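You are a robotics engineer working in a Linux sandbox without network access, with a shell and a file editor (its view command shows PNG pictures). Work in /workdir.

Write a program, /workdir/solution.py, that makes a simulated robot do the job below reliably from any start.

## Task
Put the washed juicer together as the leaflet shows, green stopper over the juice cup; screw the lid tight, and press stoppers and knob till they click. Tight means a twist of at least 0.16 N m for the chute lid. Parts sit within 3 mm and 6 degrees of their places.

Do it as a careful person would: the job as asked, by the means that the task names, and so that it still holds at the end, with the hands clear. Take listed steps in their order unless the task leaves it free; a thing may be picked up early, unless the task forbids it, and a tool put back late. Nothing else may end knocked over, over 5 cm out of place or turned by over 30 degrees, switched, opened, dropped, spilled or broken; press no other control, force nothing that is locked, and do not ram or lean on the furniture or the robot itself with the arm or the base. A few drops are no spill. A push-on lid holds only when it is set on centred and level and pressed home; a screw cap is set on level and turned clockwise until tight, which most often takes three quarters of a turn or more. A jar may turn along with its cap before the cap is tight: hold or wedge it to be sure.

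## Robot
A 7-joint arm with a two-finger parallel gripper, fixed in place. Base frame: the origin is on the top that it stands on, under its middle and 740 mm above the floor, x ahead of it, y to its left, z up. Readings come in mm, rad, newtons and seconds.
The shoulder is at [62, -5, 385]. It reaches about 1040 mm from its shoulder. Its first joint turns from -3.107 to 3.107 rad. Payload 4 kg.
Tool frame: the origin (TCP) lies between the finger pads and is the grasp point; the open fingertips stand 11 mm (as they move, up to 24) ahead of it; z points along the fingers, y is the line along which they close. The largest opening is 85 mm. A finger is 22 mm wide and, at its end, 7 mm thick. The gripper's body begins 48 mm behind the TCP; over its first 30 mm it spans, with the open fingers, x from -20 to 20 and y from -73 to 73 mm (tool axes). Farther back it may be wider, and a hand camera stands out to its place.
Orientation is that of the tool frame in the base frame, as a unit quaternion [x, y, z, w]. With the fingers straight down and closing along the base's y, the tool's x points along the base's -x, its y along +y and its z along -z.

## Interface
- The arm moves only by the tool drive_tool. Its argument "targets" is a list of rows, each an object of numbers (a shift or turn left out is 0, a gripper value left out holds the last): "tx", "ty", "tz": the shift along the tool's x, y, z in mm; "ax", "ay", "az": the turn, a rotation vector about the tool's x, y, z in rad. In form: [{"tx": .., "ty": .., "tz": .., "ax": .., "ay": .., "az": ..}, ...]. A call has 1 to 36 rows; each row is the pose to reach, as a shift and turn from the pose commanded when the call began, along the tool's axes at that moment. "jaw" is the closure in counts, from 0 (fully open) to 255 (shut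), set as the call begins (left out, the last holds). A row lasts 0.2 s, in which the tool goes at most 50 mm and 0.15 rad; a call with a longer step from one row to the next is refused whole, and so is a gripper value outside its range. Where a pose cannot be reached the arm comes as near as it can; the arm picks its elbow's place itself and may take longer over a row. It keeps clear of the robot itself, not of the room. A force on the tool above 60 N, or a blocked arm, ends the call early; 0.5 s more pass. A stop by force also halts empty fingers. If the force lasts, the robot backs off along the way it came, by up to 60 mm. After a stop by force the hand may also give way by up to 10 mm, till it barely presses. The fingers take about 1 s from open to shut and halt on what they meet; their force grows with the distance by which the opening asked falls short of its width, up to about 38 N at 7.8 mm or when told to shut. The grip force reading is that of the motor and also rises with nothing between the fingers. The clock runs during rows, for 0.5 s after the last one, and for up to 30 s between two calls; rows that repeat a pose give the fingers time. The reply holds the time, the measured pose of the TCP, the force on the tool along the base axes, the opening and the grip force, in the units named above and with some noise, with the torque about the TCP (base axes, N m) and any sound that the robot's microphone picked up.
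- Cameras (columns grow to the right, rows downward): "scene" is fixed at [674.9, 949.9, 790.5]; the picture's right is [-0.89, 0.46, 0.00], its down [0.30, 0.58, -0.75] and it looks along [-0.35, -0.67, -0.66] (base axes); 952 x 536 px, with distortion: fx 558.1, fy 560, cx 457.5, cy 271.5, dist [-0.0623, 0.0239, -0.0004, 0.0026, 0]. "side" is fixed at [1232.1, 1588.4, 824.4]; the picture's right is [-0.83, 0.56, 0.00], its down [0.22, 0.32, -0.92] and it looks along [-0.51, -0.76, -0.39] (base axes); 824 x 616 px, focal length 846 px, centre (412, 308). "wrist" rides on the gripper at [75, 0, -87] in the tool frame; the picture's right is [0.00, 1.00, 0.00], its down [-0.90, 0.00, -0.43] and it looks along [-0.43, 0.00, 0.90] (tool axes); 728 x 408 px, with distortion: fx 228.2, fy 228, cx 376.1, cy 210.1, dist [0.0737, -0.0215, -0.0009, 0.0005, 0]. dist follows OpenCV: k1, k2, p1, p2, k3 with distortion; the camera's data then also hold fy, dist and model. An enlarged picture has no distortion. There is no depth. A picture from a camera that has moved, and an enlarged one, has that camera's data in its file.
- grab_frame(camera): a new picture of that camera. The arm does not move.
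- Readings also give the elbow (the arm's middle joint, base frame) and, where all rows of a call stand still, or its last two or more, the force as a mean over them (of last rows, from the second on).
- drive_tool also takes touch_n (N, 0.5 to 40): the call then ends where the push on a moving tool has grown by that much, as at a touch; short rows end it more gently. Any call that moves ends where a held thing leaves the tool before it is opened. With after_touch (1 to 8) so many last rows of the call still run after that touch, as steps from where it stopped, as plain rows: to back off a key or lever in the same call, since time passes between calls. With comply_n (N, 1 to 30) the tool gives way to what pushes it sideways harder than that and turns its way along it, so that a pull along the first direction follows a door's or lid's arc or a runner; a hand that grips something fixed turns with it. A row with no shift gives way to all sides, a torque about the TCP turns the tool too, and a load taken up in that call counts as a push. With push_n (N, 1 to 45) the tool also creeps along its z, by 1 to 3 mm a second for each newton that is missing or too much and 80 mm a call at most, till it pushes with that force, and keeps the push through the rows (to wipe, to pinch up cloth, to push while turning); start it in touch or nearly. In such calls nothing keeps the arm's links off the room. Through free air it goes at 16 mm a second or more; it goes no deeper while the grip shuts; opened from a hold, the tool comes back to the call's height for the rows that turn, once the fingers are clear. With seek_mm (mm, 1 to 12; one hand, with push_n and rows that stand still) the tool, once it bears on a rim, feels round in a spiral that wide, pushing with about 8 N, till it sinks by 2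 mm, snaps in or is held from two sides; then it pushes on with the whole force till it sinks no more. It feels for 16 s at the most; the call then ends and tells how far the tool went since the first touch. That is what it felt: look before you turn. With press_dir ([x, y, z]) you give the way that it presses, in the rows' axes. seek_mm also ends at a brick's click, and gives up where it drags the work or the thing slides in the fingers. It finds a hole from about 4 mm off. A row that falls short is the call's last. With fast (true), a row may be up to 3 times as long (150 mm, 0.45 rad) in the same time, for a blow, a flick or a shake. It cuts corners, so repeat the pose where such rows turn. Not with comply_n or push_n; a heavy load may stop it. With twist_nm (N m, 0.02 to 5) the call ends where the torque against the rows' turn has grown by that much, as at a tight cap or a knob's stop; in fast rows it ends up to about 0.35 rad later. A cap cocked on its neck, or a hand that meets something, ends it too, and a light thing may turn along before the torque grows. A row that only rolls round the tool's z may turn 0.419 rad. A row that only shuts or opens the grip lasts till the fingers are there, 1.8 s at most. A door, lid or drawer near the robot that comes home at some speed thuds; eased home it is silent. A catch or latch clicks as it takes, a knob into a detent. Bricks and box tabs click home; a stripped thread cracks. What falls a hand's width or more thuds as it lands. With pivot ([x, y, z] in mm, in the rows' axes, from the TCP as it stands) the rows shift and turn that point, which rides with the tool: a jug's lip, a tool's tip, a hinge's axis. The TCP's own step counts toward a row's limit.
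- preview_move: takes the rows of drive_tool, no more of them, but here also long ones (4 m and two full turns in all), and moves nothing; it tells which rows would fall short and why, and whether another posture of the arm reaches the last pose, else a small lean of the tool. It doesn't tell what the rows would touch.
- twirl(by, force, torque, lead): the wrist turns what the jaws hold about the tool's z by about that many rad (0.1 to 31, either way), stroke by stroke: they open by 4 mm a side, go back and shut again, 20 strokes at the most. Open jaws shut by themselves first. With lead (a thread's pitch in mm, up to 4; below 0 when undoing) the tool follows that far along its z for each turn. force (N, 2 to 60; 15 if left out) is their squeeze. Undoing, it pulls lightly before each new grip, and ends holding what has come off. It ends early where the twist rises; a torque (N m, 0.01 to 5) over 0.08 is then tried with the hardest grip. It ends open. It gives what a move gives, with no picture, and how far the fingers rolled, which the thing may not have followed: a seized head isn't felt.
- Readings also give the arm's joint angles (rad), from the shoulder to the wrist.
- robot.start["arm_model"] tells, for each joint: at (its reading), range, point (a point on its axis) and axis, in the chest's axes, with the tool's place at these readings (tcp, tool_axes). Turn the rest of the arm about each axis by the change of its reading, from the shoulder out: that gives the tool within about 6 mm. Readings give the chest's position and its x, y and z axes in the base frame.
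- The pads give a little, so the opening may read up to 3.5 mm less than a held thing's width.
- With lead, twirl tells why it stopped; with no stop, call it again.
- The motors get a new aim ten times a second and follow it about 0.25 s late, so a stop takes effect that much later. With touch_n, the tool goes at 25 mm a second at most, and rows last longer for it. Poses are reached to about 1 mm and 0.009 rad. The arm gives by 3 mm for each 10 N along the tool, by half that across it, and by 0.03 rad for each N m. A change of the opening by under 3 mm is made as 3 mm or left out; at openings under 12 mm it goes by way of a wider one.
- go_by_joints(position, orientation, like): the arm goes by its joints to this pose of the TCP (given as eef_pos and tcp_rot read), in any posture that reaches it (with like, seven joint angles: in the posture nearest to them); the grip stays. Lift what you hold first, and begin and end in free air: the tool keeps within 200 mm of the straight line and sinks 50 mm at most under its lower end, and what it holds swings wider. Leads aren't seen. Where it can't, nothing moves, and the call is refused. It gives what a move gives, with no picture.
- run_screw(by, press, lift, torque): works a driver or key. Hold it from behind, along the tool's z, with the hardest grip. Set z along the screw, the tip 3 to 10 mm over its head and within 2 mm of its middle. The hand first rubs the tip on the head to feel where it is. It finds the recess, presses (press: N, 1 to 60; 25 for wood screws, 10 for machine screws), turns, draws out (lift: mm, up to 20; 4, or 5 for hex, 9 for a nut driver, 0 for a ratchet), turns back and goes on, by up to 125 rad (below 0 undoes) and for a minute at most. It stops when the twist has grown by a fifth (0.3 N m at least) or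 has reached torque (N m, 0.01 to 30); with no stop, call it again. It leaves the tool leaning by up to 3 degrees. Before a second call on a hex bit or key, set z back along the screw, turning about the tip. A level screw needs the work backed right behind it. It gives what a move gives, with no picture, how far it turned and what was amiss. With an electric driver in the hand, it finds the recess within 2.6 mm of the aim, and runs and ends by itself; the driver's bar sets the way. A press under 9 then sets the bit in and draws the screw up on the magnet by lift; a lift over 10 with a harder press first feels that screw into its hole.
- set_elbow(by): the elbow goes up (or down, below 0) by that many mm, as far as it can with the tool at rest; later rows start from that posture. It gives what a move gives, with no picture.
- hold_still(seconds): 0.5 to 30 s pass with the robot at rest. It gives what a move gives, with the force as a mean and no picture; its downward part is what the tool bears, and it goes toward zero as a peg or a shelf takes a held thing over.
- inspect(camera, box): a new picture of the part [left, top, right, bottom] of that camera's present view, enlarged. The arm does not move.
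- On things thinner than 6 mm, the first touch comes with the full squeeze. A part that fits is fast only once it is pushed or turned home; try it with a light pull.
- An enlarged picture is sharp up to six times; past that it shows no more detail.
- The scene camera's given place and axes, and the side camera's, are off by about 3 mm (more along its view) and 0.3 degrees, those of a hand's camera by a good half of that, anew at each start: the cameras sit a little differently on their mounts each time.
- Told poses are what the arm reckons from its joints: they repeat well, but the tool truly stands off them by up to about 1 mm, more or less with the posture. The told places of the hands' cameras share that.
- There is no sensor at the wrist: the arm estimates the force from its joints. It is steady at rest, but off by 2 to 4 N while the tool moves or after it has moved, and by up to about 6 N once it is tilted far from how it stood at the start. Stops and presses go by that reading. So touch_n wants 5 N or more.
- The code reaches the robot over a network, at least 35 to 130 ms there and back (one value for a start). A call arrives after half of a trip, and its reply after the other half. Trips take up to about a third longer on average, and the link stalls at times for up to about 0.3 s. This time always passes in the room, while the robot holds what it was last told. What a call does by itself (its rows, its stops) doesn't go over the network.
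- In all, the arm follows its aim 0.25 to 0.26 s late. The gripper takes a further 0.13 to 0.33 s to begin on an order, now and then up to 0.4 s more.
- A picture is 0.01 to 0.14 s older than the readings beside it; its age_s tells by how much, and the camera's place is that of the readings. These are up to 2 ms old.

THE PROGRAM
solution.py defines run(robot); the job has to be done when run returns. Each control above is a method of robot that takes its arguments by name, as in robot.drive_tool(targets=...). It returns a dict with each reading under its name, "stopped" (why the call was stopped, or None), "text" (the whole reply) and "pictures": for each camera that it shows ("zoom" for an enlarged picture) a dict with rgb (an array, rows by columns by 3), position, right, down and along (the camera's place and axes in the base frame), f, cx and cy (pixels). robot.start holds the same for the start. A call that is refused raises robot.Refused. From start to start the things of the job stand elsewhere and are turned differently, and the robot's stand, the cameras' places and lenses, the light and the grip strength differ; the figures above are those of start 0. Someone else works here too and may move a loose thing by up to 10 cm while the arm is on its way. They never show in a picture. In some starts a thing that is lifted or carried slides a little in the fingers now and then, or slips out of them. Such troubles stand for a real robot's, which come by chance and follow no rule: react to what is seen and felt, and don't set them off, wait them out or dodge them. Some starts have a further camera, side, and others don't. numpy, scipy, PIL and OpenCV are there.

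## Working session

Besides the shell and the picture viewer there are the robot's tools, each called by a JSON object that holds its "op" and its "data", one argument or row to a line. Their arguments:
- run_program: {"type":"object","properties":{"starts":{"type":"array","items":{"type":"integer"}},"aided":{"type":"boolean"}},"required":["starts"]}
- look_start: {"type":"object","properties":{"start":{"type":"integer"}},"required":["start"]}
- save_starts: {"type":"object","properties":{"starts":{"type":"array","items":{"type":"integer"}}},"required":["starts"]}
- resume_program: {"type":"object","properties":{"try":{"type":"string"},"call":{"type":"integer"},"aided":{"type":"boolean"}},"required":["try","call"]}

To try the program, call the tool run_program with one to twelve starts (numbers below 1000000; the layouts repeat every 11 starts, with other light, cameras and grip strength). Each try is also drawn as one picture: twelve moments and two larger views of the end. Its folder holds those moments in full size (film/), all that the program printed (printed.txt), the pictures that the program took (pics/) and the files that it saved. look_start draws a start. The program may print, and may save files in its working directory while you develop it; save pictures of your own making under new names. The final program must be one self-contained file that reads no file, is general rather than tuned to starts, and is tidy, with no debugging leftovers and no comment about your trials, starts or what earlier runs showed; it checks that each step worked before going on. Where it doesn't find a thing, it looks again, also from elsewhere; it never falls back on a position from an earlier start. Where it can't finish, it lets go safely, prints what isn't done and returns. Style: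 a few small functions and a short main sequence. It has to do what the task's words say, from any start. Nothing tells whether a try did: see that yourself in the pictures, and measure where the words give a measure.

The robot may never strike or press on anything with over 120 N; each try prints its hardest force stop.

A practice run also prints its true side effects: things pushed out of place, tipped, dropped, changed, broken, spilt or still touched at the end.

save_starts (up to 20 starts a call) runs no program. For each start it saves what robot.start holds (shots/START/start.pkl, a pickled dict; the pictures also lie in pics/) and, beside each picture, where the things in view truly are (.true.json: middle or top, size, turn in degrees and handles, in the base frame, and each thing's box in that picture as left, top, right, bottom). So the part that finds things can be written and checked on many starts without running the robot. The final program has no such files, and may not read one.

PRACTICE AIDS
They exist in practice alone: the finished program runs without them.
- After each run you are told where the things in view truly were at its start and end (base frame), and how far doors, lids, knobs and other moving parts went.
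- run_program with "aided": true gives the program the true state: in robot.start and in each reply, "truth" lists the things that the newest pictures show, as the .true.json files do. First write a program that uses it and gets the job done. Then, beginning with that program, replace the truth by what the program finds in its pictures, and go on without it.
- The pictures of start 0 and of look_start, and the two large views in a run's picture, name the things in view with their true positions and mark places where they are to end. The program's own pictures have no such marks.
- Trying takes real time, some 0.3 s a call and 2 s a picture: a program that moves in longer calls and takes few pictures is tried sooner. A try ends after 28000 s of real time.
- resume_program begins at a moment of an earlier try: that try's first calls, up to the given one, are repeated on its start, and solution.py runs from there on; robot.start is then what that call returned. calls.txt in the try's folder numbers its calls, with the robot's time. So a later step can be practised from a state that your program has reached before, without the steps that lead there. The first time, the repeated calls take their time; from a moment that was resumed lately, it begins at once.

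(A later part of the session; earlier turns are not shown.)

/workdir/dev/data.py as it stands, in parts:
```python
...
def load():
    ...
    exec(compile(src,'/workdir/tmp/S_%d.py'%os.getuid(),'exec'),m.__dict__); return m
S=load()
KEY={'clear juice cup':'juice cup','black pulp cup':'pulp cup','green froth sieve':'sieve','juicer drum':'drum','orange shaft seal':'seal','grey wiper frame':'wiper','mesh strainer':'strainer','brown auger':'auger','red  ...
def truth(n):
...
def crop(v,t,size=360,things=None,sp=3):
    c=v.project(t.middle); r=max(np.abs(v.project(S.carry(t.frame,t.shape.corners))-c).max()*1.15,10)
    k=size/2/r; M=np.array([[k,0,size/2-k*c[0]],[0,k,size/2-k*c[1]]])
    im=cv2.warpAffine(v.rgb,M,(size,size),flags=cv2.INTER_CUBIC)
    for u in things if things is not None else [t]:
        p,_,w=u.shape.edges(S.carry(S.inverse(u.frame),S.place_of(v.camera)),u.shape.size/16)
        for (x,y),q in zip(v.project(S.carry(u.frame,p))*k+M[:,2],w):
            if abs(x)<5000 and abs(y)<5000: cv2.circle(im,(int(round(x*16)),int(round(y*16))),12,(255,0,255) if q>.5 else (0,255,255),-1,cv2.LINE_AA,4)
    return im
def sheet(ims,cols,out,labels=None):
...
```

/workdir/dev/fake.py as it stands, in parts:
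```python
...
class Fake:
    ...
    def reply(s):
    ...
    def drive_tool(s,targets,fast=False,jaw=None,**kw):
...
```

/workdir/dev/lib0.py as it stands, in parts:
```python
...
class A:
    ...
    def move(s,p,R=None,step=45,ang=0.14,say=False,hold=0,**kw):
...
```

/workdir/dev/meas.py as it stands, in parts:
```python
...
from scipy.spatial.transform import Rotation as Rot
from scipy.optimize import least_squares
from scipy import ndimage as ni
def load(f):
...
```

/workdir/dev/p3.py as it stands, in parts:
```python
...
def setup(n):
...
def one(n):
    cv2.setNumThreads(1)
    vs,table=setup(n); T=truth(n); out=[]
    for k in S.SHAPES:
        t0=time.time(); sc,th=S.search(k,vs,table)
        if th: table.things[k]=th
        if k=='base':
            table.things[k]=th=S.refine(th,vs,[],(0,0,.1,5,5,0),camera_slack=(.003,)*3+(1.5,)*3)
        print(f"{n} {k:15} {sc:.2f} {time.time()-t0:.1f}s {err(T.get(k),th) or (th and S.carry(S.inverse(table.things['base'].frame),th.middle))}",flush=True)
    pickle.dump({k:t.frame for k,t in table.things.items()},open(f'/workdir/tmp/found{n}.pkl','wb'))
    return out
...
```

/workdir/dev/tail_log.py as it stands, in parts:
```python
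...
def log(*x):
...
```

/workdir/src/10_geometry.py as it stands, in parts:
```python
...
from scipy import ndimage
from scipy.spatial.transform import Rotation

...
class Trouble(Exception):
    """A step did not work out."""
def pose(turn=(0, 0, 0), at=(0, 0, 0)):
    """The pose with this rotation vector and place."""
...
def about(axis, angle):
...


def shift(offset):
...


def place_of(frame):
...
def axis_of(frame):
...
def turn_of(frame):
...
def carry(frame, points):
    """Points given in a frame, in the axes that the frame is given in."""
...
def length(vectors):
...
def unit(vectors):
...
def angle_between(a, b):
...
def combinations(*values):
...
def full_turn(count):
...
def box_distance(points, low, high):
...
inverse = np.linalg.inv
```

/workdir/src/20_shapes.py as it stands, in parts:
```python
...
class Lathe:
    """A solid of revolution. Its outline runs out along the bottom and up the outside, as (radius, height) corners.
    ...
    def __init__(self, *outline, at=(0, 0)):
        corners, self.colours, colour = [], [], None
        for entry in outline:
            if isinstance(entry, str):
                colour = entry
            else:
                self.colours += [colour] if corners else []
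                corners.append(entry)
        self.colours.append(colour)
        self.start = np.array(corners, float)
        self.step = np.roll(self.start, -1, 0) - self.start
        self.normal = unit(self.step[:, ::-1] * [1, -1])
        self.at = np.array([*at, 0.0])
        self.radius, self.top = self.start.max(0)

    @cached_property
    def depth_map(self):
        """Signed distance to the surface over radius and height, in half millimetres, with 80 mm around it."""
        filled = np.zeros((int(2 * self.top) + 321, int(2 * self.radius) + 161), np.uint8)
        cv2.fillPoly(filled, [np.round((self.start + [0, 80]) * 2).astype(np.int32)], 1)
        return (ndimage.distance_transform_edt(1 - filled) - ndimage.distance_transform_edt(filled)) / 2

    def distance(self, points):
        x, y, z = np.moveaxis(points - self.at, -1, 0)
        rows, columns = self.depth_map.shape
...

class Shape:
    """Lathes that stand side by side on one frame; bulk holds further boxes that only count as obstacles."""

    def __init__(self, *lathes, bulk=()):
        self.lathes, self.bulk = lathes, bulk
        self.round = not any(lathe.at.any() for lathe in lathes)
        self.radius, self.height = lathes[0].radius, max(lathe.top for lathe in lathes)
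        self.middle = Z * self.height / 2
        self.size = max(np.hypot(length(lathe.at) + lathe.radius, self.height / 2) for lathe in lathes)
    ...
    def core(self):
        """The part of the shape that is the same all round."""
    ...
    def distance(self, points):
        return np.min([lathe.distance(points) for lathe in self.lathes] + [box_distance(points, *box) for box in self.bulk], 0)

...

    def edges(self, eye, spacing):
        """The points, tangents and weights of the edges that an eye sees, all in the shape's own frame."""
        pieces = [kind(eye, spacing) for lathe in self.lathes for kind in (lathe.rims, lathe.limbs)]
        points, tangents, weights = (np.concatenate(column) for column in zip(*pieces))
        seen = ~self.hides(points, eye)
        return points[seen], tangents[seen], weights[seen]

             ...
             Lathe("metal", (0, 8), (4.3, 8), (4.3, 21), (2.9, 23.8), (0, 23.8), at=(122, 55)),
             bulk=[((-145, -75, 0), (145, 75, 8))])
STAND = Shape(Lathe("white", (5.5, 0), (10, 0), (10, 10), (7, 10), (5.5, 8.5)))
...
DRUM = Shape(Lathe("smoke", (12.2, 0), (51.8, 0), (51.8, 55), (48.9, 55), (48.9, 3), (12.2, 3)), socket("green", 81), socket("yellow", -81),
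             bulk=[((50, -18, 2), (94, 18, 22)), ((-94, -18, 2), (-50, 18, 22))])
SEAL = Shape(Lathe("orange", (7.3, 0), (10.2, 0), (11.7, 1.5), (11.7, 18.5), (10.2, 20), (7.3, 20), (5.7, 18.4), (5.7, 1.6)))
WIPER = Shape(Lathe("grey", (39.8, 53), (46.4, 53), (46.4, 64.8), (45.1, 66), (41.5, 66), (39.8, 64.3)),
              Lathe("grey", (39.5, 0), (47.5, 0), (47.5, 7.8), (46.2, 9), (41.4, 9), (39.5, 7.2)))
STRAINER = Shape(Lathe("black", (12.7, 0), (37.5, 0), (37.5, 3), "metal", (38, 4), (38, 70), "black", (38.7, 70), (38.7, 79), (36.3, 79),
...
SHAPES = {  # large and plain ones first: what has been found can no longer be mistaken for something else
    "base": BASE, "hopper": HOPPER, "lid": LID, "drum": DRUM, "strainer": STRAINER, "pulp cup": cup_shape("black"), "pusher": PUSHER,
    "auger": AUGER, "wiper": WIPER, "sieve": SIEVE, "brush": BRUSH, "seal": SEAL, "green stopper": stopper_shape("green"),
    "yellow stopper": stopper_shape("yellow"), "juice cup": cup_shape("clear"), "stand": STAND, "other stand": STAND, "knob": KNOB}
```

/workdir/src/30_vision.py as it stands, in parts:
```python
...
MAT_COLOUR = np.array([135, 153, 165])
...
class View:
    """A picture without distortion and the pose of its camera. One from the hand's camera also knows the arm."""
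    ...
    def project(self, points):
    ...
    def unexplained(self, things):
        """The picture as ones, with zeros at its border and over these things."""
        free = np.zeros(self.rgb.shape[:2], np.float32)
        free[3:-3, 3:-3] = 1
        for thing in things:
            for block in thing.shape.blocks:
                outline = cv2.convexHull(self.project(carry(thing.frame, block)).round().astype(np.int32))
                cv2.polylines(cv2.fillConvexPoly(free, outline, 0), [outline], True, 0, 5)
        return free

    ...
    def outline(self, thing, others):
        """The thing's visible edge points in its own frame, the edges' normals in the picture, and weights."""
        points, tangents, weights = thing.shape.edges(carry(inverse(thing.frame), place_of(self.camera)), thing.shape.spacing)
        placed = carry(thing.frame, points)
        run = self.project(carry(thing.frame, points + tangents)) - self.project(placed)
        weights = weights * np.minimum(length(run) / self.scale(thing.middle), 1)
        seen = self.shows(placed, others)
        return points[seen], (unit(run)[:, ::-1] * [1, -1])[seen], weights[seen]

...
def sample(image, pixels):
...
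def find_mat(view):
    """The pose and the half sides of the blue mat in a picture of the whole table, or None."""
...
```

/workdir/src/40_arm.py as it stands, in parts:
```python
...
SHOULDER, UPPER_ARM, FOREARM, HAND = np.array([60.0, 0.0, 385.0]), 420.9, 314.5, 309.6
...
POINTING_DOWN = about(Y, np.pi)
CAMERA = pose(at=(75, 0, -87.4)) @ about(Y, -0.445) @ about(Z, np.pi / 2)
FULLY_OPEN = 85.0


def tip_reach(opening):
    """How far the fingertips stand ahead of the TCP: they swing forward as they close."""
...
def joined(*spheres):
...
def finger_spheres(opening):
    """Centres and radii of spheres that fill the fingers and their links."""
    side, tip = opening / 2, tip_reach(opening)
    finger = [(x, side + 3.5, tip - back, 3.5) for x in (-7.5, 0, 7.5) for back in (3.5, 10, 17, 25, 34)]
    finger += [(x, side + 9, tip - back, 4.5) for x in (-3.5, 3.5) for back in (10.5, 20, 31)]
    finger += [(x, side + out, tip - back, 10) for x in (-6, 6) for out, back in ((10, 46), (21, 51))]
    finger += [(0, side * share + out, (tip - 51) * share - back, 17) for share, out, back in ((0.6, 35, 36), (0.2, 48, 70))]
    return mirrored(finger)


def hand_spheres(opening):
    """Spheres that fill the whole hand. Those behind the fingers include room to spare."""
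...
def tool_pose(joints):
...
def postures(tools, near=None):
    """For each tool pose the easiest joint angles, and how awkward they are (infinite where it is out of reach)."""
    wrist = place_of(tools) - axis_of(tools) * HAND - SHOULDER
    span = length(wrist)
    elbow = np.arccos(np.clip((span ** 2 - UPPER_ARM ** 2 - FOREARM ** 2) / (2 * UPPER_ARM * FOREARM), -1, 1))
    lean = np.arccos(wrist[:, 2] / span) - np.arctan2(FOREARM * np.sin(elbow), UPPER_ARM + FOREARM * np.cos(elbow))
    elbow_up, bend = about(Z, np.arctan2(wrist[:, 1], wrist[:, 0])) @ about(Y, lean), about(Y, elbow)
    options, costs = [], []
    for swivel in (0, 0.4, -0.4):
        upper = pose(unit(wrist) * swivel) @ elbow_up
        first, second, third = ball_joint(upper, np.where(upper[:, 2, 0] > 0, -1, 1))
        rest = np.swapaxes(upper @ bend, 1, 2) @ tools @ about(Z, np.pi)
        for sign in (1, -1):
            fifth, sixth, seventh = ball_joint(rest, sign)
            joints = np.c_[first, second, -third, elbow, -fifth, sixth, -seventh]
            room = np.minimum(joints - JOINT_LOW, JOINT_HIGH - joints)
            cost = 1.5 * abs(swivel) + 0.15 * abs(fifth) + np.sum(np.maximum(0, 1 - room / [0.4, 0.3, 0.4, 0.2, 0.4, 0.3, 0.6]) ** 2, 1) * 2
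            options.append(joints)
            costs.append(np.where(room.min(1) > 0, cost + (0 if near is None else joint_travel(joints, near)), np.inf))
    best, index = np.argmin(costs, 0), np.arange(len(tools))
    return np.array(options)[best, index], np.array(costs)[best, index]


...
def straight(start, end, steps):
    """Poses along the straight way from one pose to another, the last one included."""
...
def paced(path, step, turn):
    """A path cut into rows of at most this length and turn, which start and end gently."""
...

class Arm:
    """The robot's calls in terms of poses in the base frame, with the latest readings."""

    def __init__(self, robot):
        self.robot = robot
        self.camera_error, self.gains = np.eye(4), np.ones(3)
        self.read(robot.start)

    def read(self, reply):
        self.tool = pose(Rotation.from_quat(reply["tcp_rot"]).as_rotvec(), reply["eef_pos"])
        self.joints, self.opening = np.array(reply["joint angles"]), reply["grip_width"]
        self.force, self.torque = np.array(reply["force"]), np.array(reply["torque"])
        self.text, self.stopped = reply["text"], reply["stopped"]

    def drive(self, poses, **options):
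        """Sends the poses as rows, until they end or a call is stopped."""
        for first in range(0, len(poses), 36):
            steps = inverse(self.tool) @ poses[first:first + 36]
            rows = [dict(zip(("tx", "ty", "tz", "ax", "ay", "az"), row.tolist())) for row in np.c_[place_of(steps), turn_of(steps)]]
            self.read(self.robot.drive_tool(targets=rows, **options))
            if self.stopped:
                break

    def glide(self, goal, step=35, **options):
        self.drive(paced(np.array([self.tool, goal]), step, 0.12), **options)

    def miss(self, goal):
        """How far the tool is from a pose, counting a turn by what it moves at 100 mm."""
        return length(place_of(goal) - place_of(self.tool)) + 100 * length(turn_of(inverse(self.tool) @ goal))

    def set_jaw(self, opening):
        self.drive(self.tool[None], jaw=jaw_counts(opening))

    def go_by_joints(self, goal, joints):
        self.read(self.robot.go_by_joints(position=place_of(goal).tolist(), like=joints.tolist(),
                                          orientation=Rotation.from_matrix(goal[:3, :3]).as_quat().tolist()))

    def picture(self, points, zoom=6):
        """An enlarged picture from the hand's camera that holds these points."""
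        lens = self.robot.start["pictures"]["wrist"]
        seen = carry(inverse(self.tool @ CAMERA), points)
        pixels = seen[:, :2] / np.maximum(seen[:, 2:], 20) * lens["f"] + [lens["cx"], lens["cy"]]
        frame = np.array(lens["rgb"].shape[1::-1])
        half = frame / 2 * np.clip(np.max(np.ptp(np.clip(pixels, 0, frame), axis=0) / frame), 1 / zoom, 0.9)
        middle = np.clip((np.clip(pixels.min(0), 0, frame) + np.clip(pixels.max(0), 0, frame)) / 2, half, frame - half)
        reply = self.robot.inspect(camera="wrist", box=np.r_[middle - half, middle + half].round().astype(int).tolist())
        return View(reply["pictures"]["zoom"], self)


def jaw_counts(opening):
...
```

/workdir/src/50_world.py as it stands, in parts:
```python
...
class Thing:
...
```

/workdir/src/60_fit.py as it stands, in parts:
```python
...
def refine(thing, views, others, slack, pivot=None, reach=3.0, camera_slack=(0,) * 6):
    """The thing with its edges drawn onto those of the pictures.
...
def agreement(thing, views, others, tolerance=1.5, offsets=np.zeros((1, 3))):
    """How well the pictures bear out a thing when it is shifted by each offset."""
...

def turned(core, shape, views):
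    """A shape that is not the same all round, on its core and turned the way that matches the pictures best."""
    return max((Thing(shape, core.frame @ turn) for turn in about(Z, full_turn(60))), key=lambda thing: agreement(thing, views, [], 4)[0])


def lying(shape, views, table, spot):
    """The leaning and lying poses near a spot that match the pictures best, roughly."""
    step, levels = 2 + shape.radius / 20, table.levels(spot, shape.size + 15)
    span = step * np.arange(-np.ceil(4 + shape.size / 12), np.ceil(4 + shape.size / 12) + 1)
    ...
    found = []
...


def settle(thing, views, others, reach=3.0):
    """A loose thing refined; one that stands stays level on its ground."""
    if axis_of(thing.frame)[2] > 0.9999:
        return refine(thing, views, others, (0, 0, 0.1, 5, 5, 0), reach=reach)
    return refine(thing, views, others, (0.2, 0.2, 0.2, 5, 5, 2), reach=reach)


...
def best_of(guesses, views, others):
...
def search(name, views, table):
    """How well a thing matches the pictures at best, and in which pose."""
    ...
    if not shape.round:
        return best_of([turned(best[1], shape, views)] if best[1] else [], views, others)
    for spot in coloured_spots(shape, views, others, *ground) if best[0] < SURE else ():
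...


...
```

```bash
cd /workdir && python3 - <<'EOF'
s=open('src/60_fit.py').read()
a=s.index('def turned'); b=s.index('def lying')
s=s[:a]+'''def turned(core, shape, views):
    """A shape with two sides on its core, turned the two ways that match the pictures best."""
    best = max((core.frame @ turn for turn in about(Z, full_turn(72) / 2)[::2]), key=lambda frame: agreement(Thing(shape, frame), views, [], 4)[0])
    return [Thing(shape, best), Thing(shape, best @ about(Z, np.pi))]


'''+s[b:]
s=s.replace('about(Z, full_turn(72) / 2)[::2]','about(Z, full_turn(36) / 2)')
s=s.replace("best_of([turned(best[1], shape, views)] if best[1] else [], views, others)","best_of(turned(best[1], shape, views) if best[1] else [], views, others)")
open('src/60_fit.py','w').write(s)
EOF
cd dev; export OMP_NUM_THREADS=1 OPENBLAS_NUM_THREADS=1; cat > p4.py <<'EOF'
from p3 import *
ims=[];lab=[]
for n in (0,3,4,7):
    vs,table=setup(n); F=pickle.load(open(f'/workdir/tmp/found{n}.pkl','rb')); T={k:S.Thing(S.SHAPES[k],f) for k,f in F.items()}
    S.refine(T['base'],vs,[],(0,0,.1,5,5,0),camera_slack=(.003,)*3+(1.5,)*3)
    for k in ('base','drum'):
        print(n,k,[round(S.agreement(S.settle(S.Thing(T[k].shape,T[k].frame@S.about(S.Z,a)),vs,[]),vs,[])[0],3) for a in (0,np.pi)])
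    for k in ('knob','green stopper','yellow stopper'):
        t=T[k]
        for v in sorted(vs,key=lambda v:abs(v.project(t.middle)/v.size-.5).max())[:2]: ims.append(crop(v,t,280)); lab.append(n)
sheet(ims,6,'m.png',lab)
EOF
python3 p4.py
```

```text
0 base [np.float64(0.673), np.float64(0.642)]
0 drum [np.float64(0.689), np.float64(0.626)]
3 base [np.float64(0.668), np.float64(0.633)]
3 drum [np.float64(0.769), np.float64(0.696)]
4 base [np.float64(0.696), np.float64(0.651)]
4 drum [np.float64(0.727), np.float64(0.636)]
7 base [np.float64(0.643), np.float64(0.648)]
7 drum [np.float64(0.679), np.float64(0.621)]
```

View /workdir/pics/m.png

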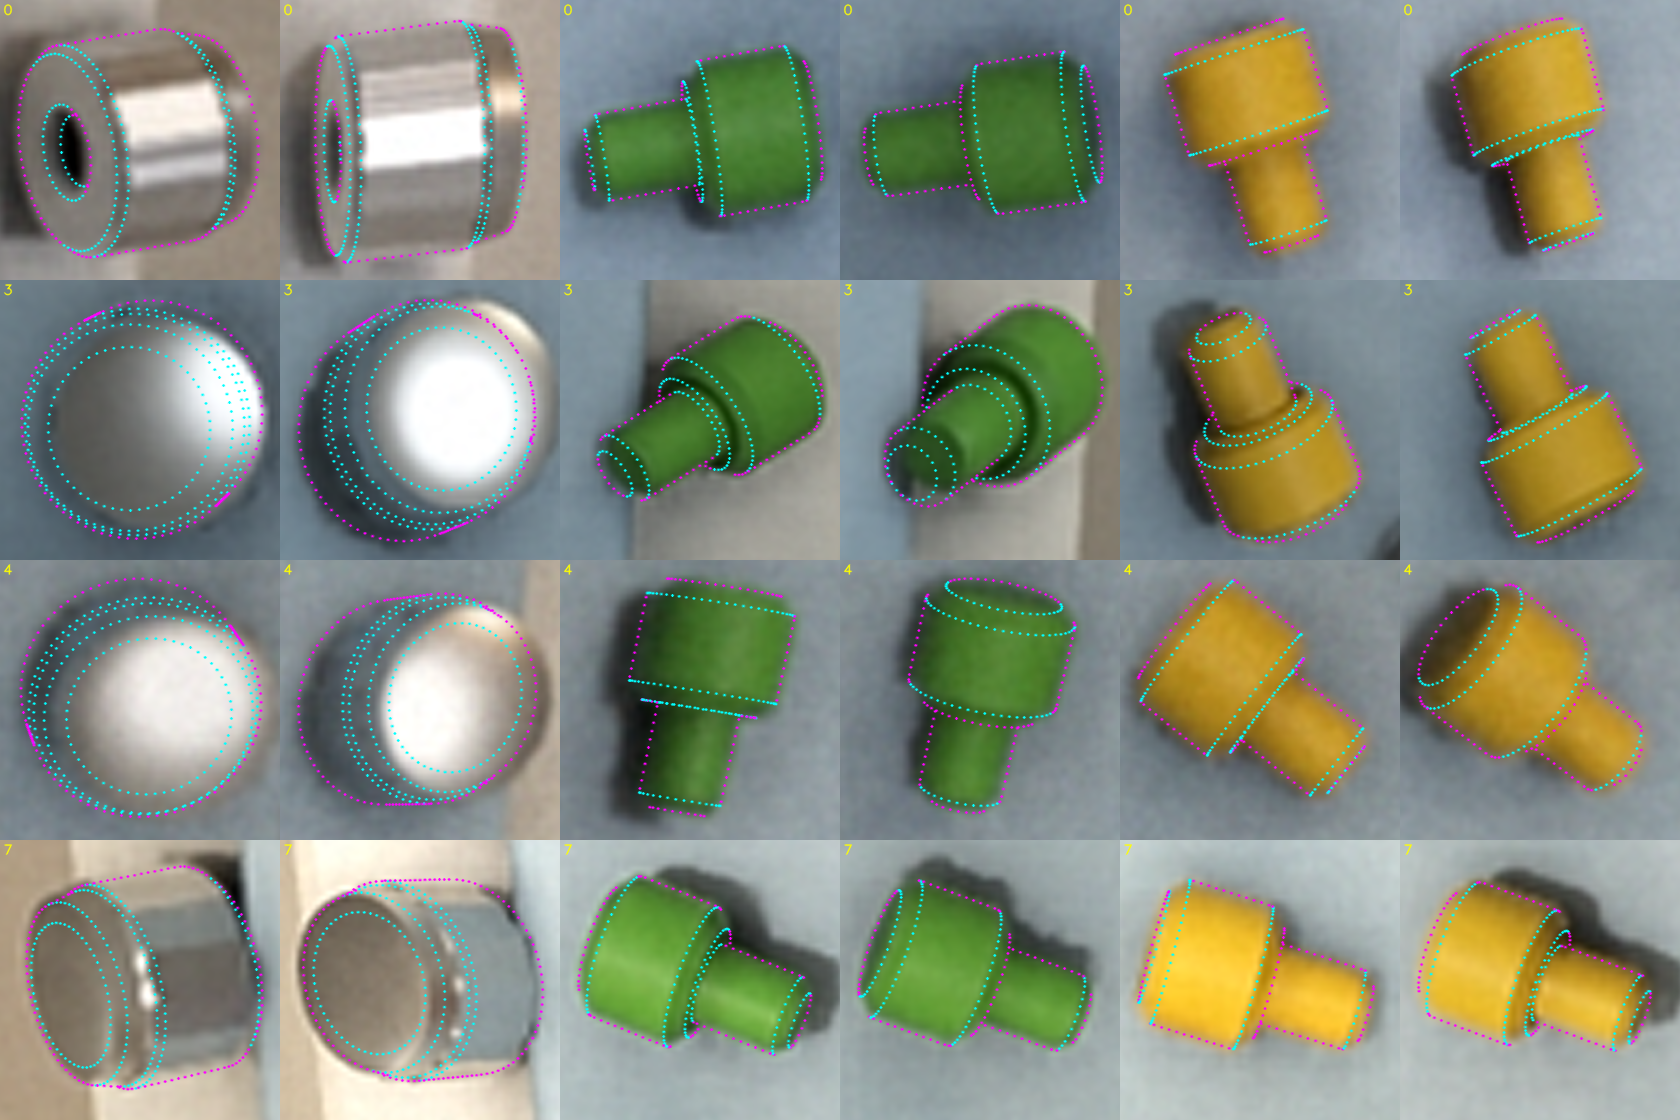

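```bash
cd /workdir && python3 - <<'EOF'
import re
s=open('src/20_shapes.py').read()
a=s.index('class Shape:'); b=s.index('    @cached_property\n    def colour')
s=s[:a]+'''class Box:
    def __init__(self, low, high):
        self.low, self.high, self.corners = low, high, np.transpose(combinations(*zip(low, high)))

    def distance(self, points):
        return box_distance(points, self.low, self.high)


class Shape:
    """Lathes that stand side by side on one frame; bulk holds further solids that only count as obstacles."""

    def __init__(self, *lathes, bulk=()):
        self.lathes, self.solids = lathes, (*lathes, *bulk)
        self.round = not any(lathe.at.any() for lathe in lathes[1:])
        self.radius, self.height = lathes[0].radius, max(lathe.top for lathe in lathes)
        self.corners = np.vstack([solid.corners for solid in self.solids])
        self.middle = lathes[0].at + Z * self.height / 2
        self.size = length(self.corners - self.middle).max()

'''+s[b:]
s=s.replace("np.min([lathe.distance(points) for lathe in self.lathes] + [box_distance(points, *box) for box in self.bulk], 0)","np.min([solid.distance(points) for solid in self.solids], 0)")
s=s.replace('''    def edges(self, eye, spacing):''','''    def edges(self, eye):''')
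s=s.replace("pieces = [kind(eye, spacing) for","pieces = [kind(eye, np.sqrt(self.size) * 0.6) for")
s=s.replace('''        self.radius, self.top = self.start.max(0)
''','''        self.radius, self.top = self.start.max(0)
        self.corners = self.points(np.repeat(self.start, 24, 0), np.tile(full_turn(24), len(self.start)))
''')
s=s.replace("bulk=[((-145, -75, 0), (145, 75, 8))]","bulk=[Box((-145, -75, 0), (145, 75, 8))]")
s=s.replace("bulk=[((50, -18, 2), (94, 18, 22)), ((-94, -18, 2), (-50, 18, 22))]","bulk=[Box((50, -18, 2), (94, 18, 22)), Box((-94, -18, 2), (-50, 18, 22))]")
s=s.replace("(41.4, 9), (39.5, 7.2)))","(41.4, 9), (39.5, 7.2)),\n              bulk=[Lathe((40, 9), (47.5, 9), (47.5, 52), (40, 52))])")
open('src/20_shapes.py','w').write(s)
s=open('src/30_vision.py').read()
s=s.replace(", place_of(self.camera)), thing.shape.spacing)",", place_of(self.camera)))")
s=s.replace('''            for block in thing.shape.blocks:
                outline = cv2.convexHull(self.project(carry(thing.frame, block))''','''            for solid in thing.shape.solids:
                outline = cv2.convexHull(self.project(carry(thing.frame, solid.corners))''')
open('src/30_vision.py','w').write(s)
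s=open('src/60_fit.py').read()
a=s.index('def turned'); b=s.index('def lying')
s=s[:a]+'''def turned(core, shape, views):
    """A shape on its core, turned so that the details on its sides match the pictures best."""
    details = [Shape(lathe) for lathe in shape.lathes[1:]]
    frames = core.frame @ about(Z, full_turn(90))
    return Thing(shape, max(frames, key=lambda frame: sum(agreement(Thing(detail, frame), views, [core], 4)[0] for detail in details)))


'''+s[b:]
s=s.replace("best_of(turned(best[1], shape, views) if best[1] else [], views, others)","best_of([turned(best[1], shape, views)] if best[1] else [], views, others)")
open('src/60_fit.py','w').write(s)
s=open('dev/data.py').read()
s=s.replace(",sp)\n",")\n").replace(",u.shape.size/16)",")")
open('dev/data.py','w').write(s)
EOF
cat > src/50_world.py <<'EOF'

# ---------------------------------------------------------------- the table and free ways over it

MAT_TOP = 12.0


@dataclass(eq=False)
class Thing:
    shape: Shape
    frame: np.ndarray

    @property
    def middle(self):
        return carry(self.frame, self.shape.middle)

    @property
    def corners(self):
        return carry(self.frame, self.shape.corners)

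    def distance(self, points):
        return self.shape.distance(carry(inverse(self.frame), points))


class Table:
    """What is known of the mat and of the things on and around it. The mat's y points towards the robot."""

    def __init__(self, mat, half):
        self.mat, self.half, self.things = mat, half, {}

    def others(self, name):
        return [thing for other, thing in self.things.items() if other != name]

    def levels(self, spot, radius):
        """The heights that the ground has near a spot."""
        outside = box_distance(carry(inverse(self.mat), spot)[:2], -self.half, self.half)
        return np.array([MAT_TOP] * int(outside < radius) + [0.0] * int(outside > -radius))

    def vacant_ground(self, things):
        """A fine grid of places on and around the mat, and which of them these things leave free."""
        x, y = np.meshgrid(*(np.arange(-half - 170, half + 170, 3.0) for half in self.half))
        places = carry(self.mat, np.dstack([x, y, MAT_TOP * ((abs(x) < self.half[0]) & (abs(y) < self.half[1]))]))
        vacant = self.room_distance(places) > 0
        for thing in things:
            vacant &= length(places[..., :2] - thing.middle[:2]) > thing.shape.radius
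        return places, vacant

    def ground_distance(self, points):
        on_mat = carry(inverse(self.mat), points)
        return np.minimum(points[..., 2], box_distance(on_mat, [*-self.half, -50], [*self.half, MAT_TOP]))

    def room_distance(self, points):
        """The distance to the robot's own stand, to the wall, and to the strip behind the mat where the leaflet leans."""
        x, y, z = np.moveaxis(carry(inverse(self.mat), points), -1, 0)
        leaflet = np.maximum(np.maximum(self.half[1] + 25 + 0.35 * z - y, z - 275), 35 - x)
        column = np.maximum(length(points[..., :2] - SHOULDER[:2]) - 55, z - 440)
        pole = length(points[..., :2] - POLE) - 40
        return np.min([leaflet, column, pole, box_distance(points, (-110, -145, 0), (120, 245, 105)), x + self.half[0] + 230], 0)

    def clearance(self, frames, spheres, skip=None):
        """For each frame, how far the spheres that ride on it stay from everything but the skipped thing."""
        centres, radii = spheres
        points = carry(frames, centres)
        gaps = np.minimum(self.room_distance(points), self.ground_distance(points))
        for thing in self.others(skip):
            near = np.sum((points - thing.middle) ** 2, -1) < (thing.shape.size + radii + 25) ** 2
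            gaps[near] = np.minimum(gaps[near], thing.distance(points[near]))
        return np.min(gaps - radii, -1)


def raised(tool, spheres, height):
    """A tool pose lifted till its spheres are above a height, and drawn in towards the shoulder as far as the reach demands."""
    lifted = shift(Z * max(0, height - np.min(carry(tool, spheres[0])[:, 2] - spheres[1]))) @ tool
    wrist = place_of(lifted) - axis_of(lifted) * HAND - SHOULDER
    reach = np.clip(length(wrist[:2]), *np.sqrt(np.maximum(np.array([265, 718]) ** 2 - wrist[2] ** 2, 120 ** 2)))
    return shift(np.r_[unit(wrist[:2]) * reach - wrist[:2], 0]) @ lifted


def swing(start, end, first, last):
    """The tool's way from one pose to another when the joints go evenly from the first angles to the last."""
    shares = np.linspace(0, 1, 17)[:, None]
    path = tool_pose(first + shares * (last - first))
    path = shift((1 - shares) * (place_of(start) - place_of(path[0])) + shares * (place_of(end) - place_of(path[-1]))) @ path
    path[:, 2, 3] = np.interp(shares[:, 0], (0, 1), (start[2, 3], end[2, 3]))
    return np.concatenate([start[None], path[1:-1], end[None]])


def route(arm, table, goal, spheres):
    """The lowest way to a pose that keeps well clear of everything: up and across, then down. Also the joint angles between the two."""
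    best = None
    for height in range(140, 420, 40):
        up, over = raised(arm.tool, spheres, height), raised(goal, spheres, height)
        first = postures(up[None], arm.joints)[0][0]
        last = postures(over[None], postures(goal[None], arm.joints)[0][0])[0][0]
        across, down = np.concatenate([arm.tool[None], straight(arm.tool, up, 6), swing(up, over, first, last)]), straight(over, goal, 6)
        path = np.concatenate([across, down])
        gaps = table.clearance(path, spheres)
        wanted = [min(gaps[end], 20) - 2 + 0.03 * length(place_of(path) - place_of(path[end])) ** 1.3 for end in (0, -1)]
        spare = np.min(gaps - np.minimum(np.min(wanted, 0), 20) * np.r_[np.full(7, 0.3), np.ones(17), np.full(6, 0.3)])
        if best is None or spare > best[0] + 1:
            best = spare, across, last
        if spare >= 0:
            break
    return best[1:]


def travel(arm, table, goal, opening=None):
    """Takes the hand, with what it holds, to a pose over the things in its way."""
    spheres = joined(hand_spheres(max(arm.opening, opening or 0)), arm.load_spheres())
    path, joints = route(arm, table, goal, spheres)
    arm.follow(path, **({} if opening is None else {"jaw": jaw_counts(opening)}))
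    if arm.miss(path[-1]) > 8 or length(arm.joints[4:] - joints[4:]) > 2:
        arm.go_by_joints(path[-1], joints)
    arm.raise_elbow()
    if arm.miss(goal) > 8:
        arm.follow(np.array([arm.tool, goal]))
    if arm.miss(goal) > 8:
        raise Trouble("the arm does not get there")


def viewpoint(arm, table, target, distance, side=Z, across=None):
    """A tool pose from which the camera looks at a target from about that side, with the fingers out of the way.

    The picture's long side lies along the direction named across, if there is one."""
    azimuth, tilt, roll = combinations(full_turn(12), [0, 0.2, 0.4, 0.6, 0.8], full_turn(16))
    sights = shift(target) @ about(Z, azimuth) @ about(Y, tilt) @ about(Z, roll - azimuth + np.arctan2(*table.mat[1::-1, 0]))
    tools = sights @ shift(Z * distance) @ POINTING_DOWN @ about(X, -0.21) @ inverse(CAMERA)
    cost = postures(tools, arm.joints)[1] + 3 * angle_between(axis_of(sights), unit(side))
    if across is not None:
        cost += 8 * (1 - abs(tools[:, :3, 1] @ across))
    spheres = hand_spheres(FULLY_OPEN)
    cost += np.maximum(0, 25 - table.clearance(tools, spheres))
    cost += np.maximum(0, 130 - np.min(carry(tools, spheres[0])[..., 2] - spheres[1], 1))
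    if not np.isfinite(cost.min()):
        raise Trouble("no place to look from")
    return tools[np.argmin(cost)]
EOF
python3 - <<'EOF'
s=open('/workdir/src/40_arm.py').read()
s=s.replace('''FULLY_OPEN = 85.0
''','''FULLY_OPEN = 85.0
POLE = np.array([-15.0, 155.0])
''')
s=s.replace('''    finger += [(x, side + 9,''','''    finger += [(x, side + out, tip - 1, 1) for x in (-10, 0, 10) for out in (1, 6)]
    finger += [(x, side + 9,''')
s=s.replace('''        rest = np.swapaxes(upper @ bend, 1, 2) @ tools @ about(Z, np.pi)
''','''        rest = np.swapaxes(upper @ bend, 1, 2) @ tools @ about(Z, np.pi)
        clear_of_pole = length(SHOULDER[:2] + axis_of(upper)[:, :2] * UPPER_ARM - POLE) > 105
''')
s=s.replace("np.where(room.min(1) > 0, cost","np.where((room.min(1) > 0) & clear_of_pole, cost")
a=s.index('class Arm:'); b=s.index('    def picture(')
s=s[:a]+'''class Arm:
    """The robot's calls in terms of poses in the base frame, with the latest readings."""

    def __init__(self, robot):
        self.robot = robot
        self.camera_error, self.gains = np.eye(4), np.ones(3)
        self.load = None  # the thing in the fingers, in the tool's frame
        self.read(robot.start)

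    def read(self, reply):
        self.tool = pose(Rotation.from_quat(reply["tcp_rot"]).as_rotvec(), reply["eef_pos"])
        self.joints, self.elbow, self.opening = np.array(reply["joint angles"]), np.array(reply["elbow"]), reply["grip_width"]
        self.force, self.torque = np.array(reply["force"]), np.array(reply["torque"])
        self.text, self.stopped = reply["text"], reply["stopped"]
        if self.load and "left the tool" in (self.stopped or ""):
            self.load = None
            raise Trouble("it slipped out of the fingers")

    def load_spheres(self):
        points = self.load.corners[::2] if self.load else np.zeros((0, 3))
        return points, np.full(len(points), 2.0)

    def drive(self, poses, **options):
        """Sends the poses as rows, until they end or a call is stopped."""
        for first in range(0, len(poses), 36):
            steps = inverse(self.tool) @ poses[first:first + 36]
            rows = [dict(zip(("tx", "ty", "tz", "ax", "ay", "az"), row.tolist())) for row in np.c_[place_of(steps), turn_of(steps)]]
            self.read(self.robot.drive_tool(targets=rows, **options))
            if self.stopped:
                break

    def follow(self, path, **options):
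        """Goes along a path through free air, briskly if the hand is empty."""
        self.drive(paced(path, *((38, 0.12) if self.load else (70, 0.24))), fast=not self.load, **options)
        if self.stopped:
            raise Trouble(self.stopped)

    def glide(self, goal, step=25, **options):
        self.drive(paced(np.array([self.tool, goal]), step, 0.1), **options)

    def home_in(self, goal):
        """Goes to a pose nearby as exactly as the arm can."""
        for _ in range(3):
            if self.miss(goal) > 0.6:
                self.glide(goal)

    def miss(self, goal):
        """How far the tool is from a pose, counting a turn by what it moves at 100 mm."""
        return length(place_of(goal) - place_of(self.tool)) + 100 * length(turn_of(inverse(self.tool) @ goal))

    def set_jaw(self, opening):
        self.drive(self.tool[None], jaw=jaw_counts(opening))

    def raise_elbow(self):
        """Brings the elbow back over the line from the shoulder to the wrist if it has swung out."""
        wrist = place_of(self.tool) - axis_of(self.tool) * HAND - SHOULDER
        if abs(np.cross(unit(wrist * [1, 1, 0]), self.elbow - SHOULDER)[2]) > 90:
            self.read(self.robot.set_elbow(by=200))

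    def go_by_joints(self, goal, joints):
        self.read(self.robot.go_by_joints(position=place_of(goal).tolist(), like=joints.tolist(),
                                          orientation=Rotation.from_matrix(goal[:3, :3]).as_quat().tolist()))

'''+s[b:]
open('/workdir/src/40_arm.py','w').write(s)
EOF
cat > /workdir/src/70_look.py <<'EOF'

# ---------------------------------------------------------------- looking

FOUND = 0.38


def ball(thing, spare):
    """Points round a thing that a picture of it should hold."""
    return (thing.corners[::5, None] + spare * np.vstack([np.eye(3), -np.eye(3)])).reshape(-1, 3)


def survey(arm, table, stations):
    """Overlapping pictures across the mat, taken at these places along it."""
    views, (along, across, _) = [], table.mat[:3, :3].T
    stations = sorted(stations, reverse=bool(carry(inverse(table.mat), place_of(arm.tool))[0] > np.mean(stations)))
    for index, x in enumerate(stations):
        travel(arm, table, viewpoint(arm, table, carry(table.mat, np.array([x, -10, 30])), 480, Z + across * 0.2 * (-1) ** index, across))
        views.append(arm.picture(carry(table.mat, np.transpose(combinations([x], [-table.half[1] - 70, table.half[1] + 60], [0, 80])))))
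    return views


def whole_length(table, count):
    return np.linspace(-1, 1, count) * (table.half[0] + 60)


def balance_colours(arm, table, views):
    x, y, z = combinations(*(np.linspace(-half, half, 40) for half in table.half), [MAT_TOP])
    pixels = [view.project(carry(table.mat, np.c_[x, y, z])) for view in views]
    arm.gains = MAT_COLOUR / np.percentile(np.vstack([sample(view.rgb, at)[view.holds(at)] for view, at in zip(views, pixels)]), 60, 0)


def trace_mat(table, views):
    """Fits the mat's sides to where its blue ends in close pictures."""
    equations, steps = [], np.arange(-30, 30) + 0.5
    for outward in (X, -X, Y, -Y):
        reach, side = abs(outward[:2]) @ table.half, np.cross(Z, outward)
        along = np.linspace(-1, 1, 60) * (abs(side[:2]) @ table.half)
        points = carry(table.mat, Z * MAT_TOP + along[:, None, None] * side + (reach + steps[:, None]) * outward)
        for view in views:
            pixels = view.project(points)
            blue = sample(view.tones, pixels) @ [-1, 1, 0] > 0.07
            good = view.holds(pixels).all(1) & blue[:, 0] & (np.diff(blue).sum(1) == 1)
            if carry(inverse(table.mat), place_of(view.camera)) @ outward < reach:
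                equations += [(*outward[:2], -at, *abs(outward[:2]), count - 30) for at, count in zip(along[good], blue[good].sum(1))]
    equations = np.vstack([equations, 0.1 * np.eye(5, 6)])
    change = least_squares(lambda change: equations[:, :5] @ change - equations[:, 5], np.zeros(5), loss="soft_l1", f_scale=0.5).x
    table.mat, table.half = table.mat @ pose(Z * change[2], (*change[:2], 0)), table.half + change[3:]


def calibrate(arm, table, views):
    """Finds how the hand's camera sits on its mount, from views of the motor base with the hand turned several ways."""
    base = table.things["base"]
    along, across, _ = base.frame[:3, :3].T
    for side, wide in ((along / 2, across), (0, along), (-along / 2, across), (-across / 2, along)):
        travel(arm, table, viewpoint(arm, table, base.middle, 330, Z + side, wide))
        views = views + [arm.picture(base.corners)]
    table.things["base"] = refine(settle(base, views, []), views, [], (0, 0, 0.1, 5, 5, 0), camera_slack=(0.004,) * 3 + (2, 2, 3))


def locate(table, names, views):
    """Puts those of the named things on the table that the pictures show, and returns the rest."""
    for name in names:
        score, thing = search(name, views, table)
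        if score > FOUND:
            table.things[name] = thing
    return [name for name in names if name not in table.things]


def look_for(arm, table, names, rounds):
    """Searches round by round of pictures until the named things are found."""
    views = []
    for stations in rounds:
        views = views + survey(arm, table, stations) if names else views
        names = locate(table, names, views)
    if set(names) & set(PARTS):
        raise Trouble("I can't find the " + ", the ".join(names))


def look_again(arm, table, names):
    """Finds things that are not where they were, looking near their old places first."""
    old = [carry(inverse(table.mat), table.things.pop(name).middle)[0] for name in names if name in table.things]
    stations = whole_length(table, 11)
    near = np.min(abs(stations[:, None] - np.array(old + [1e9])), 1) < 210
    look_for(arm, table, [name for name in SHAPES if name in names], [each for each in (stations[near], stations[~near], whole_length(table, 8)) if len(each)])


def look_over_table(arm):
    """Finds the mat, the motor base and all the parts."""
    table = Table(*find_mat(View(arm.robot.start["pictures"]["scene"])))
    views = survey(arm, table, whole_length(table, 10))
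    balance_colours(arm, table, views)
    if locate(table, ["base"], views):
        look_for(arm, table, ["base"], [whole_length(table, 13)])
    calibrate(arm, table, views)
    trace_mat(table, views)
    look_for(arm, table, locate(table, list(SHAPES)[1:], views), [whole_length(table, 13)])
    return table


def close_views(arm, table, thing, sides):
    views = []
    for side in sides:
        travel(arm, table, viewpoint(arm, table, thing.middle, 215 + thing.shape.size, side))
        views.append(arm.picture(ball(thing, 15)))
    return views


def study(arm, table, name):
    """Measures a loose part from two sides, after finding it again if it is gone. Returns the pictures."""
    for _ in range(3):
        thing, others = table.things[name], table.others(name)
        sideways = np.cross(Z, unit((thing.middle - SHOULDER) * [1, 1, 0]))
        sideways *= np.sign(sideways @ (place_of(arm.tool) - thing.middle)) or 1
        views = close_views(arm, table, thing, [Z + 0.6 * sideways, Z - 0.6 * sideways])
        thing = settle(nudged(thing, views, others), views, others, 2)
        log('study', name, agreement(thing, views, others), thing.middle, axis_of(thing.frame))  #dev
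        if min(agreement(thing, [view], others)[0] for view in views) > 0.25:
            table.things[name] = thing
            return views
        look_again(arm, table, [name])
    raise Trouble("it is never where I last saw it")


def nudged(thing, views, others, axes=(X, Y), span=6):
    """The thing shifted along two axes to where it matches the pictures best."""
    steps = np.linspace(-span, span, 2 * span + 1)
    offsets = np.transpose(combinations(steps, steps)) @ axes
    scores = agreement(thing, views, others, 1.5, offsets) - 0.003 * length(offsets)
    return Thing(thing.shape, shift(offsets[np.argmax(scores)]) @ thing.frame)
EOF
cat > /workdir/src/75_grasp.py <<'EOF'

# ---------------------------------------------------------------- the parts, and how to hold them

@dataclass
class Part:
    """Where a part goes, on which thing, and where the fingers may close on it.

    They close to the width on a line from low to high, given as (radius, height); at radius 0 they span the part."""
    on: str
    at: tuple
    width: float
    low: tuple
    high: tuple
    lean: float = np.pi  # how far the hand may lean against that line
    squeeze: float = 7.5
    finish: str = ""


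PARTS = {  # in the order of the leaflet
    "knob": Part("base", (122, 55, 9), 25.6, (0, 1), (0, 14), finish="press"),
    "brush": Part("base", (-122, 55, 8), 20, (0, 20), (0, 50)),
    "juice cup": Part("base", (100, 0, 8), 59, (0, 50), (0, 85), squeeze=6),
    "pulp cup": Part("base", (-100, 0, 8), 59, (0, 50), (0, 85), squeeze=6),
    "sieve": Part("juice cup", (0, 0, 65), 59.6, (0, 20), (0, 30)),
    "drum": Part("base", (0, 0, 115.7), 4.2, (49.7, 25), (49.7, 55), lean=0.45),
    "yellow stopper": Part("drum", (-81, 0, 21.5), 18, (0, 14.5), (0, 25), finish="press"),
    "green stopper": Part("drum", (81, 0, 21.5), 18, (0, 14.5), (0, 25), finish="press"),
    "seal": Part("base", (0, 0, 115.7), 23.4, (0, 1.5), (0, 18.5), squeeze=5),
    "wiper": Part("drum", (0, 0, 3), 8, (42.4, 53), (42.4, 65), lean=0.45),
    "strainer": Part("drum", (0, 0, 3), 77.4, (0, 68), (0, 79)),
    "auger": Part("base", (0, 0, 136), 17.8, (0, 53), (0, 70)),
    "lid": Part("drum", (0, 0, 47), 40, (0, 87), (0, 112), lean=0, squeeze=40, finish="screw"),
    "hopper": Part("lid", (0, 0, 85), 4.3, (27, 23.3), (45, 40.3), lean=0.45),
    "pusher": Part("lid", (0, 0, 56), 40, (0, 57), (0, 91))}
GAP = 7  # between each open finger and the part
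BACK_OFF = 60


def opened(part):
    return min(part.width + 2 * GAP, FULLY_OPEN)


def holds(name):
    """Tool poses in a part's frame that close on it, and what speaks against each."""
    part, shape = PARTS[name], SHAPES[name]
    (low_radius, low), (radius, high) = part.low, part.high
    span = np.hypot(radius - low_radius, high - low)
    leans = [lean for lean in np.arange(-15, 16) * np.pi / 16 if abs(lean) <= part.lean]
    lean, down, depth, roll = combinations(leans, span * np.array([0.25, 0.5, 0.75]), [2, 4, 7, 11, 16], [0, np.pi] if radius else [0])
    line = shift((0, radius, high)) @ about(X, -np.arctan2(radius - low_radius, high - low))
    tools = line @ shift(-np.outer(down, Z)) @ about(Y, np.pi + lean) @ about(Z, roll) @ shift(np.outer(depth - tip_reach(part.width), Z))
    touched = carry(inverse(tools) @ line, -np.outer(np.arange(0.25, span, 0.5), Z)) - Z * tip_reach(part.width)
    contact = np.sum((abs(touched[..., 0]) < 10.5) & (touched[..., 2] < -0.5) & (touched[..., 2] > -35), 1) / 2
    own = [np.min(shape.distance(carry(tools @ shift(-Z * back), centres)) - radii, 1)
           for back, (centres, radii) in [(0, hand_spheres(part.width))] + [(back, hand_spheres(opened(part))) for back in (0, 10, 25, 45)]]
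    good = (contact >= 6) & (own[0] > -2.5) & (np.min(own[1:], 0) > 2)
    cost = 30 / np.maximum(contact, 1) + abs(lean) * (4 if radius else 0.8) + 0.5 * (depth < 3) * (abs(lean) > 0.1)
    return tools[good], cost[good]


def awkwardness(table, tools, width, opening, skip):
    """What speaks against tool poses at which the fingers close or open: the reach, the lean, and things in the way."""
    cost = np.where(axis_of(tools)[:, 2] < -0.05, 0.8 * angle_between(axis_of(tools), -Z) ** 2 + 2 * abs(tools[:, 2, 1]), np.inf)
    back, gaps = tools @ shift(-Z * BACK_OFF), np.full(len(tools), 12.0)
    poses = [(tools, width), (tools, opening), (back, opening), (shift(Z * 60) @ back, opening), (shift(Z * 50) @ tools, width),
             (shift(Z * 20) @ tools, width), (tools @ shift(-Z * 15), opening), (tools @ shift(-Z * 35), opening)]
    for index, (each, jaw) in enumerate(poses):
        left = np.isfinite(cost) & (gaps > 0.3)
        if left.any():
            gaps[left] = np.minimum(gaps[left], table.clearance(each[left], hand_spheres(jaw), skip))
            cost[left] += postures(each[left])[1] / 2 if index in (0, 2, 4) else 0
    return np.where(gaps > 0.3, cost + 5 / (np.maximum(gaps, 0) + 0.7), np.inf)


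def plan_move(table, name, goal):
    """The best way to take a part from where it is to a goal: its cost, the tool's pose in the part's frame, and the part's final frame."""
    part, thing = PARTS[name], table.things[name]
    tools, cost = holds(name)
    spins = about(Z, full_turn(24))
    spun = (spins[None] @ tools[:, None]).reshape(-1, 4, 4)
    picking = awkwardness(table, thing.frame @ spun, part.width, opened(part), name).reshape(len(tools), -1)
    placing = np.full(picking.shape, np.inf)
    useful = np.isfinite(picking).any(1)
    placing[useful] = awkwardness(table, goal @ spun[np.repeat(useful, 24)], part.width, opened(part) - 4, name).reshape(-1, 24)
    turning = np.zeros((24, 24)) if thing.shape.round else np.where(np.eye(24), 0, np.inf)
    total = cost[:, None, None] + picking[:, :, None] + placing[:, None, :] + turning
    hold, first, last = np.unravel_index(np.argmin(total), total.shape)
    log('plan', name, 'cost', cost[hold].round(1), picking[hold, first].round(1), placing[hold, last].round(1))  #dev
    return total.min(), spins[first] @ tools[hold], goal @ spins[last] @ inverse(spins[first])


def resting_places(table, name):
    """Poses for a part, standing and lying, on the freest spot of the mat that is easy to reach."""
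    shape = SHAPES[name]
    x, y, z = combinations(*(np.arange(50 - half, half - 50, 15) for half in table.half), [MAT_TOP])
    spots = carry(table.mat, np.c_[x, y, z])
    room = np.min([np.min([thing.distance(spots + Z * up) for up in (8, 40)], 0) for thing in table.others(name)], 0) - shape.radius
    spot = spots[np.argmax(np.minimum(room, 70) - 0.2 * abs(length(spots[:, :2] - SHOULDER[:2]) - 480))]
    towards_robot = about(Z, np.arctan2(*(SHOULDER - spot)[1::-1]))
    return [shift(spot)] * ("stopper" not in name) + [shift(spot + Z * shape.radius) @ towards_robot @ about(Y, np.pi / 2) @ shift(-shape.middle)]


def plan(table, name, goal):
    """The next move of a part: straight to its goal if that goes well, else to where it can be taken anew."""
    moves = [(*plan_move(table, name, goal), True)]
    for rest in resting_places(table, name):
        if min(move[0] for move in moves) > 16:
            cost, hold, frame = plan_move(table, name, rest)
            moves.append((cost + 6 + 10 * (axis_of(rest) @ axis_of(table.things[name].frame) > 0.9), hold, frame, False))
    cost, *move = min(moves, key=lambda move: move[0])
    if not np.isfinite(cost):
        raise Trouble("I can't get the fingers round it")
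    return move
EOF
cd /workdir && python3 - <<'EOF'
s=open('src/10_geometry.py').read()
s=s.replace("from scipy.spatial","from scipy.optimize import least_squares\nfrom scipy.spatial")
open('src/10_geometry.py','w').write(s)
s=open('src/60_fit.py').read()
s=s.replace('''    return refine(thing, views, others, (0.2, 0.2, 0.2, 5, 5, 2), reach=reach)
''','''    thing = refine(thing, views, others, (0.2, 0.2, 0.2, 5, 5, 2), reach=reach)
    return Thing(thing.shape, thing.frame @ about(Z, np.arctan2(-thing.frame[2, 1], -thing.frame[2, 0]) * thing.shape.round))
''')
open('src/60_fit.py','w').write(s)
s=open('dev/data.py').read()
s=s.replace("S=load()\n","S=load(); S.log=lambda *a: None\n")
open('dev/data.py','w').write(s)
s=open('dev/p3.py').read()
s=s.replace("camera_slack=(.003,)*3+(1.5,)*3)","camera_slack=(.003,)*3+(1.5,)*3); S.trace_mat(table,vs); print(n,'mat',table.half,S.carry(S.inverse(th.frame),S.place_of(table.mat)),np.degrees(S.turn_of(S.inverse(th.frame)@table.mat)[2]))")
s=s.replace("pickle.dump({k:t.frame for k,t in table.things.items()},","pickle.dump((table.mat,table.half,{k:t.frame for k,t in table.things.items()}),")
open('dev/p3.py','w').write(s)
EOF
cd dev; export OMP_NUM_THREADS=1 OPENBLAS_NUM_THREADS=1; (time timeout 1500 python3 p3.py 0 1 2 3 4 5 6 7 8 9 10) > ../tmp/p3.txt 2>&1 &
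sleep 100; cat /workdir/tmp/p3.txt
```

```text
1 mat [449.81 179.36] [ -1.26 -49.43 -12.  ] 0.14818655383566967
1 base            0.67 13.8s e [ 1.3 -1.1  0. ] tilt 0/0 low 12.0
0 mat [449.06 179.09] [ -0.21 -49.97 -12.  ] 0.13025279404937715
0 base            0.66 14.4s e [-0.1  1.2  0. ] tilt 0/0 low 12.0
1 hopper          0.79 2.5s e [1.1 2.  0. ] tilt 0/0 low 12.0
0 hopper          0.79 2.9s e [-0.3  0.8  0. ] tilt 0/0 low 12.0
1 lid             0.64 3.6s e [1.3 0.6 0. ] tilt 0/0 low 12.0
0 lid             0.74 3.0s e [-0.1  0.8  0. ] tilt 0/0 low 12.0
1 drum            0.80 6.4s e [ 1.  -1.1 -0.5] tilt 0/0 low 12.0
0 drum            0.69 6.3s e [ 1.3  1.4 -0.5] tilt 0/0 low 12.0
0 strainer        0.73 2.2s e [ 0.2  1.4 -0.5] tilt 0/0 low 12.0
1 strainer        0.69 2.5s e [ 0.8 -1.3 -0.5] tilt 0/0 low 12.0
0 pulp cup        0.59 2.0s e [-1.4  0.6 -0.5] tilt 0/0 low 12.0
1 pulp cup        0.78 7.6s e [ 0.9 -1.1  0.7] tilt 88/89 low 0.4
0 pusher          0.64 7.0s e [-0.8  0.1  0.2] tilt 88/86 low -0.5
0 auger           0.62 2.1s e [-0.7  1.2  0. ] tilt 0/0 low 12.0
0 wiper           0.66 2.3s e [0.7 2.  0. ] tilt 0/0 low 12.0
0 sieve           0.72 1.8s e [-0.4  1.   0. ] tilt 0/0 low 12.0
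0 brush           0.54 15.1s e [-0.6  1.  -1. ] tilt 0/0 low 12.0
0 seal            0.56 2.5s e [-0.1  1.5  0. ] tilt 0/0 low 12.0
1 pusher          0.51 25.3s e [ 0.7 -0.8  0. ] tilt 0/0 low 12.0
0 green stopper   0.62 6.5s e [1.  1.3 0. ] tilt 92/90 low 11.5
1 auger           0.54 8.8s e [ 0.9 -0.8  0. ] tilt 0/0 low 12.0
1 wiper           0.65 2.0s e [ 1.  -1.2  0. ] tilt 0/0 low 12.0
0 yellow stopper  0.60 7.9s e [ 0.   1.5 -0.5] tilt 90/90 low 11.6
0 juice cup       0.75 1.3s e [ 0.3  1.3 -0.5] tilt 0/0 low 12.0
1 sieve           0.71 6.2s e [ 1.6  2.4 -0.1] tilt 29/28 low -0.3
0 stand           0.68 3.1s [ 100.03 -160.12    5.  ]
0 other stand     0.63 2.3s [ -99.62 -160.15    5.  ]
1 brush           0.51 14.3s e [ 0.9  1.5 -1. ] tilt 0/0 low 12.0
1 seal            0.68 2.3s e [ 1.2 -1.4  0. ] tilt 0/0 low 12.0
```

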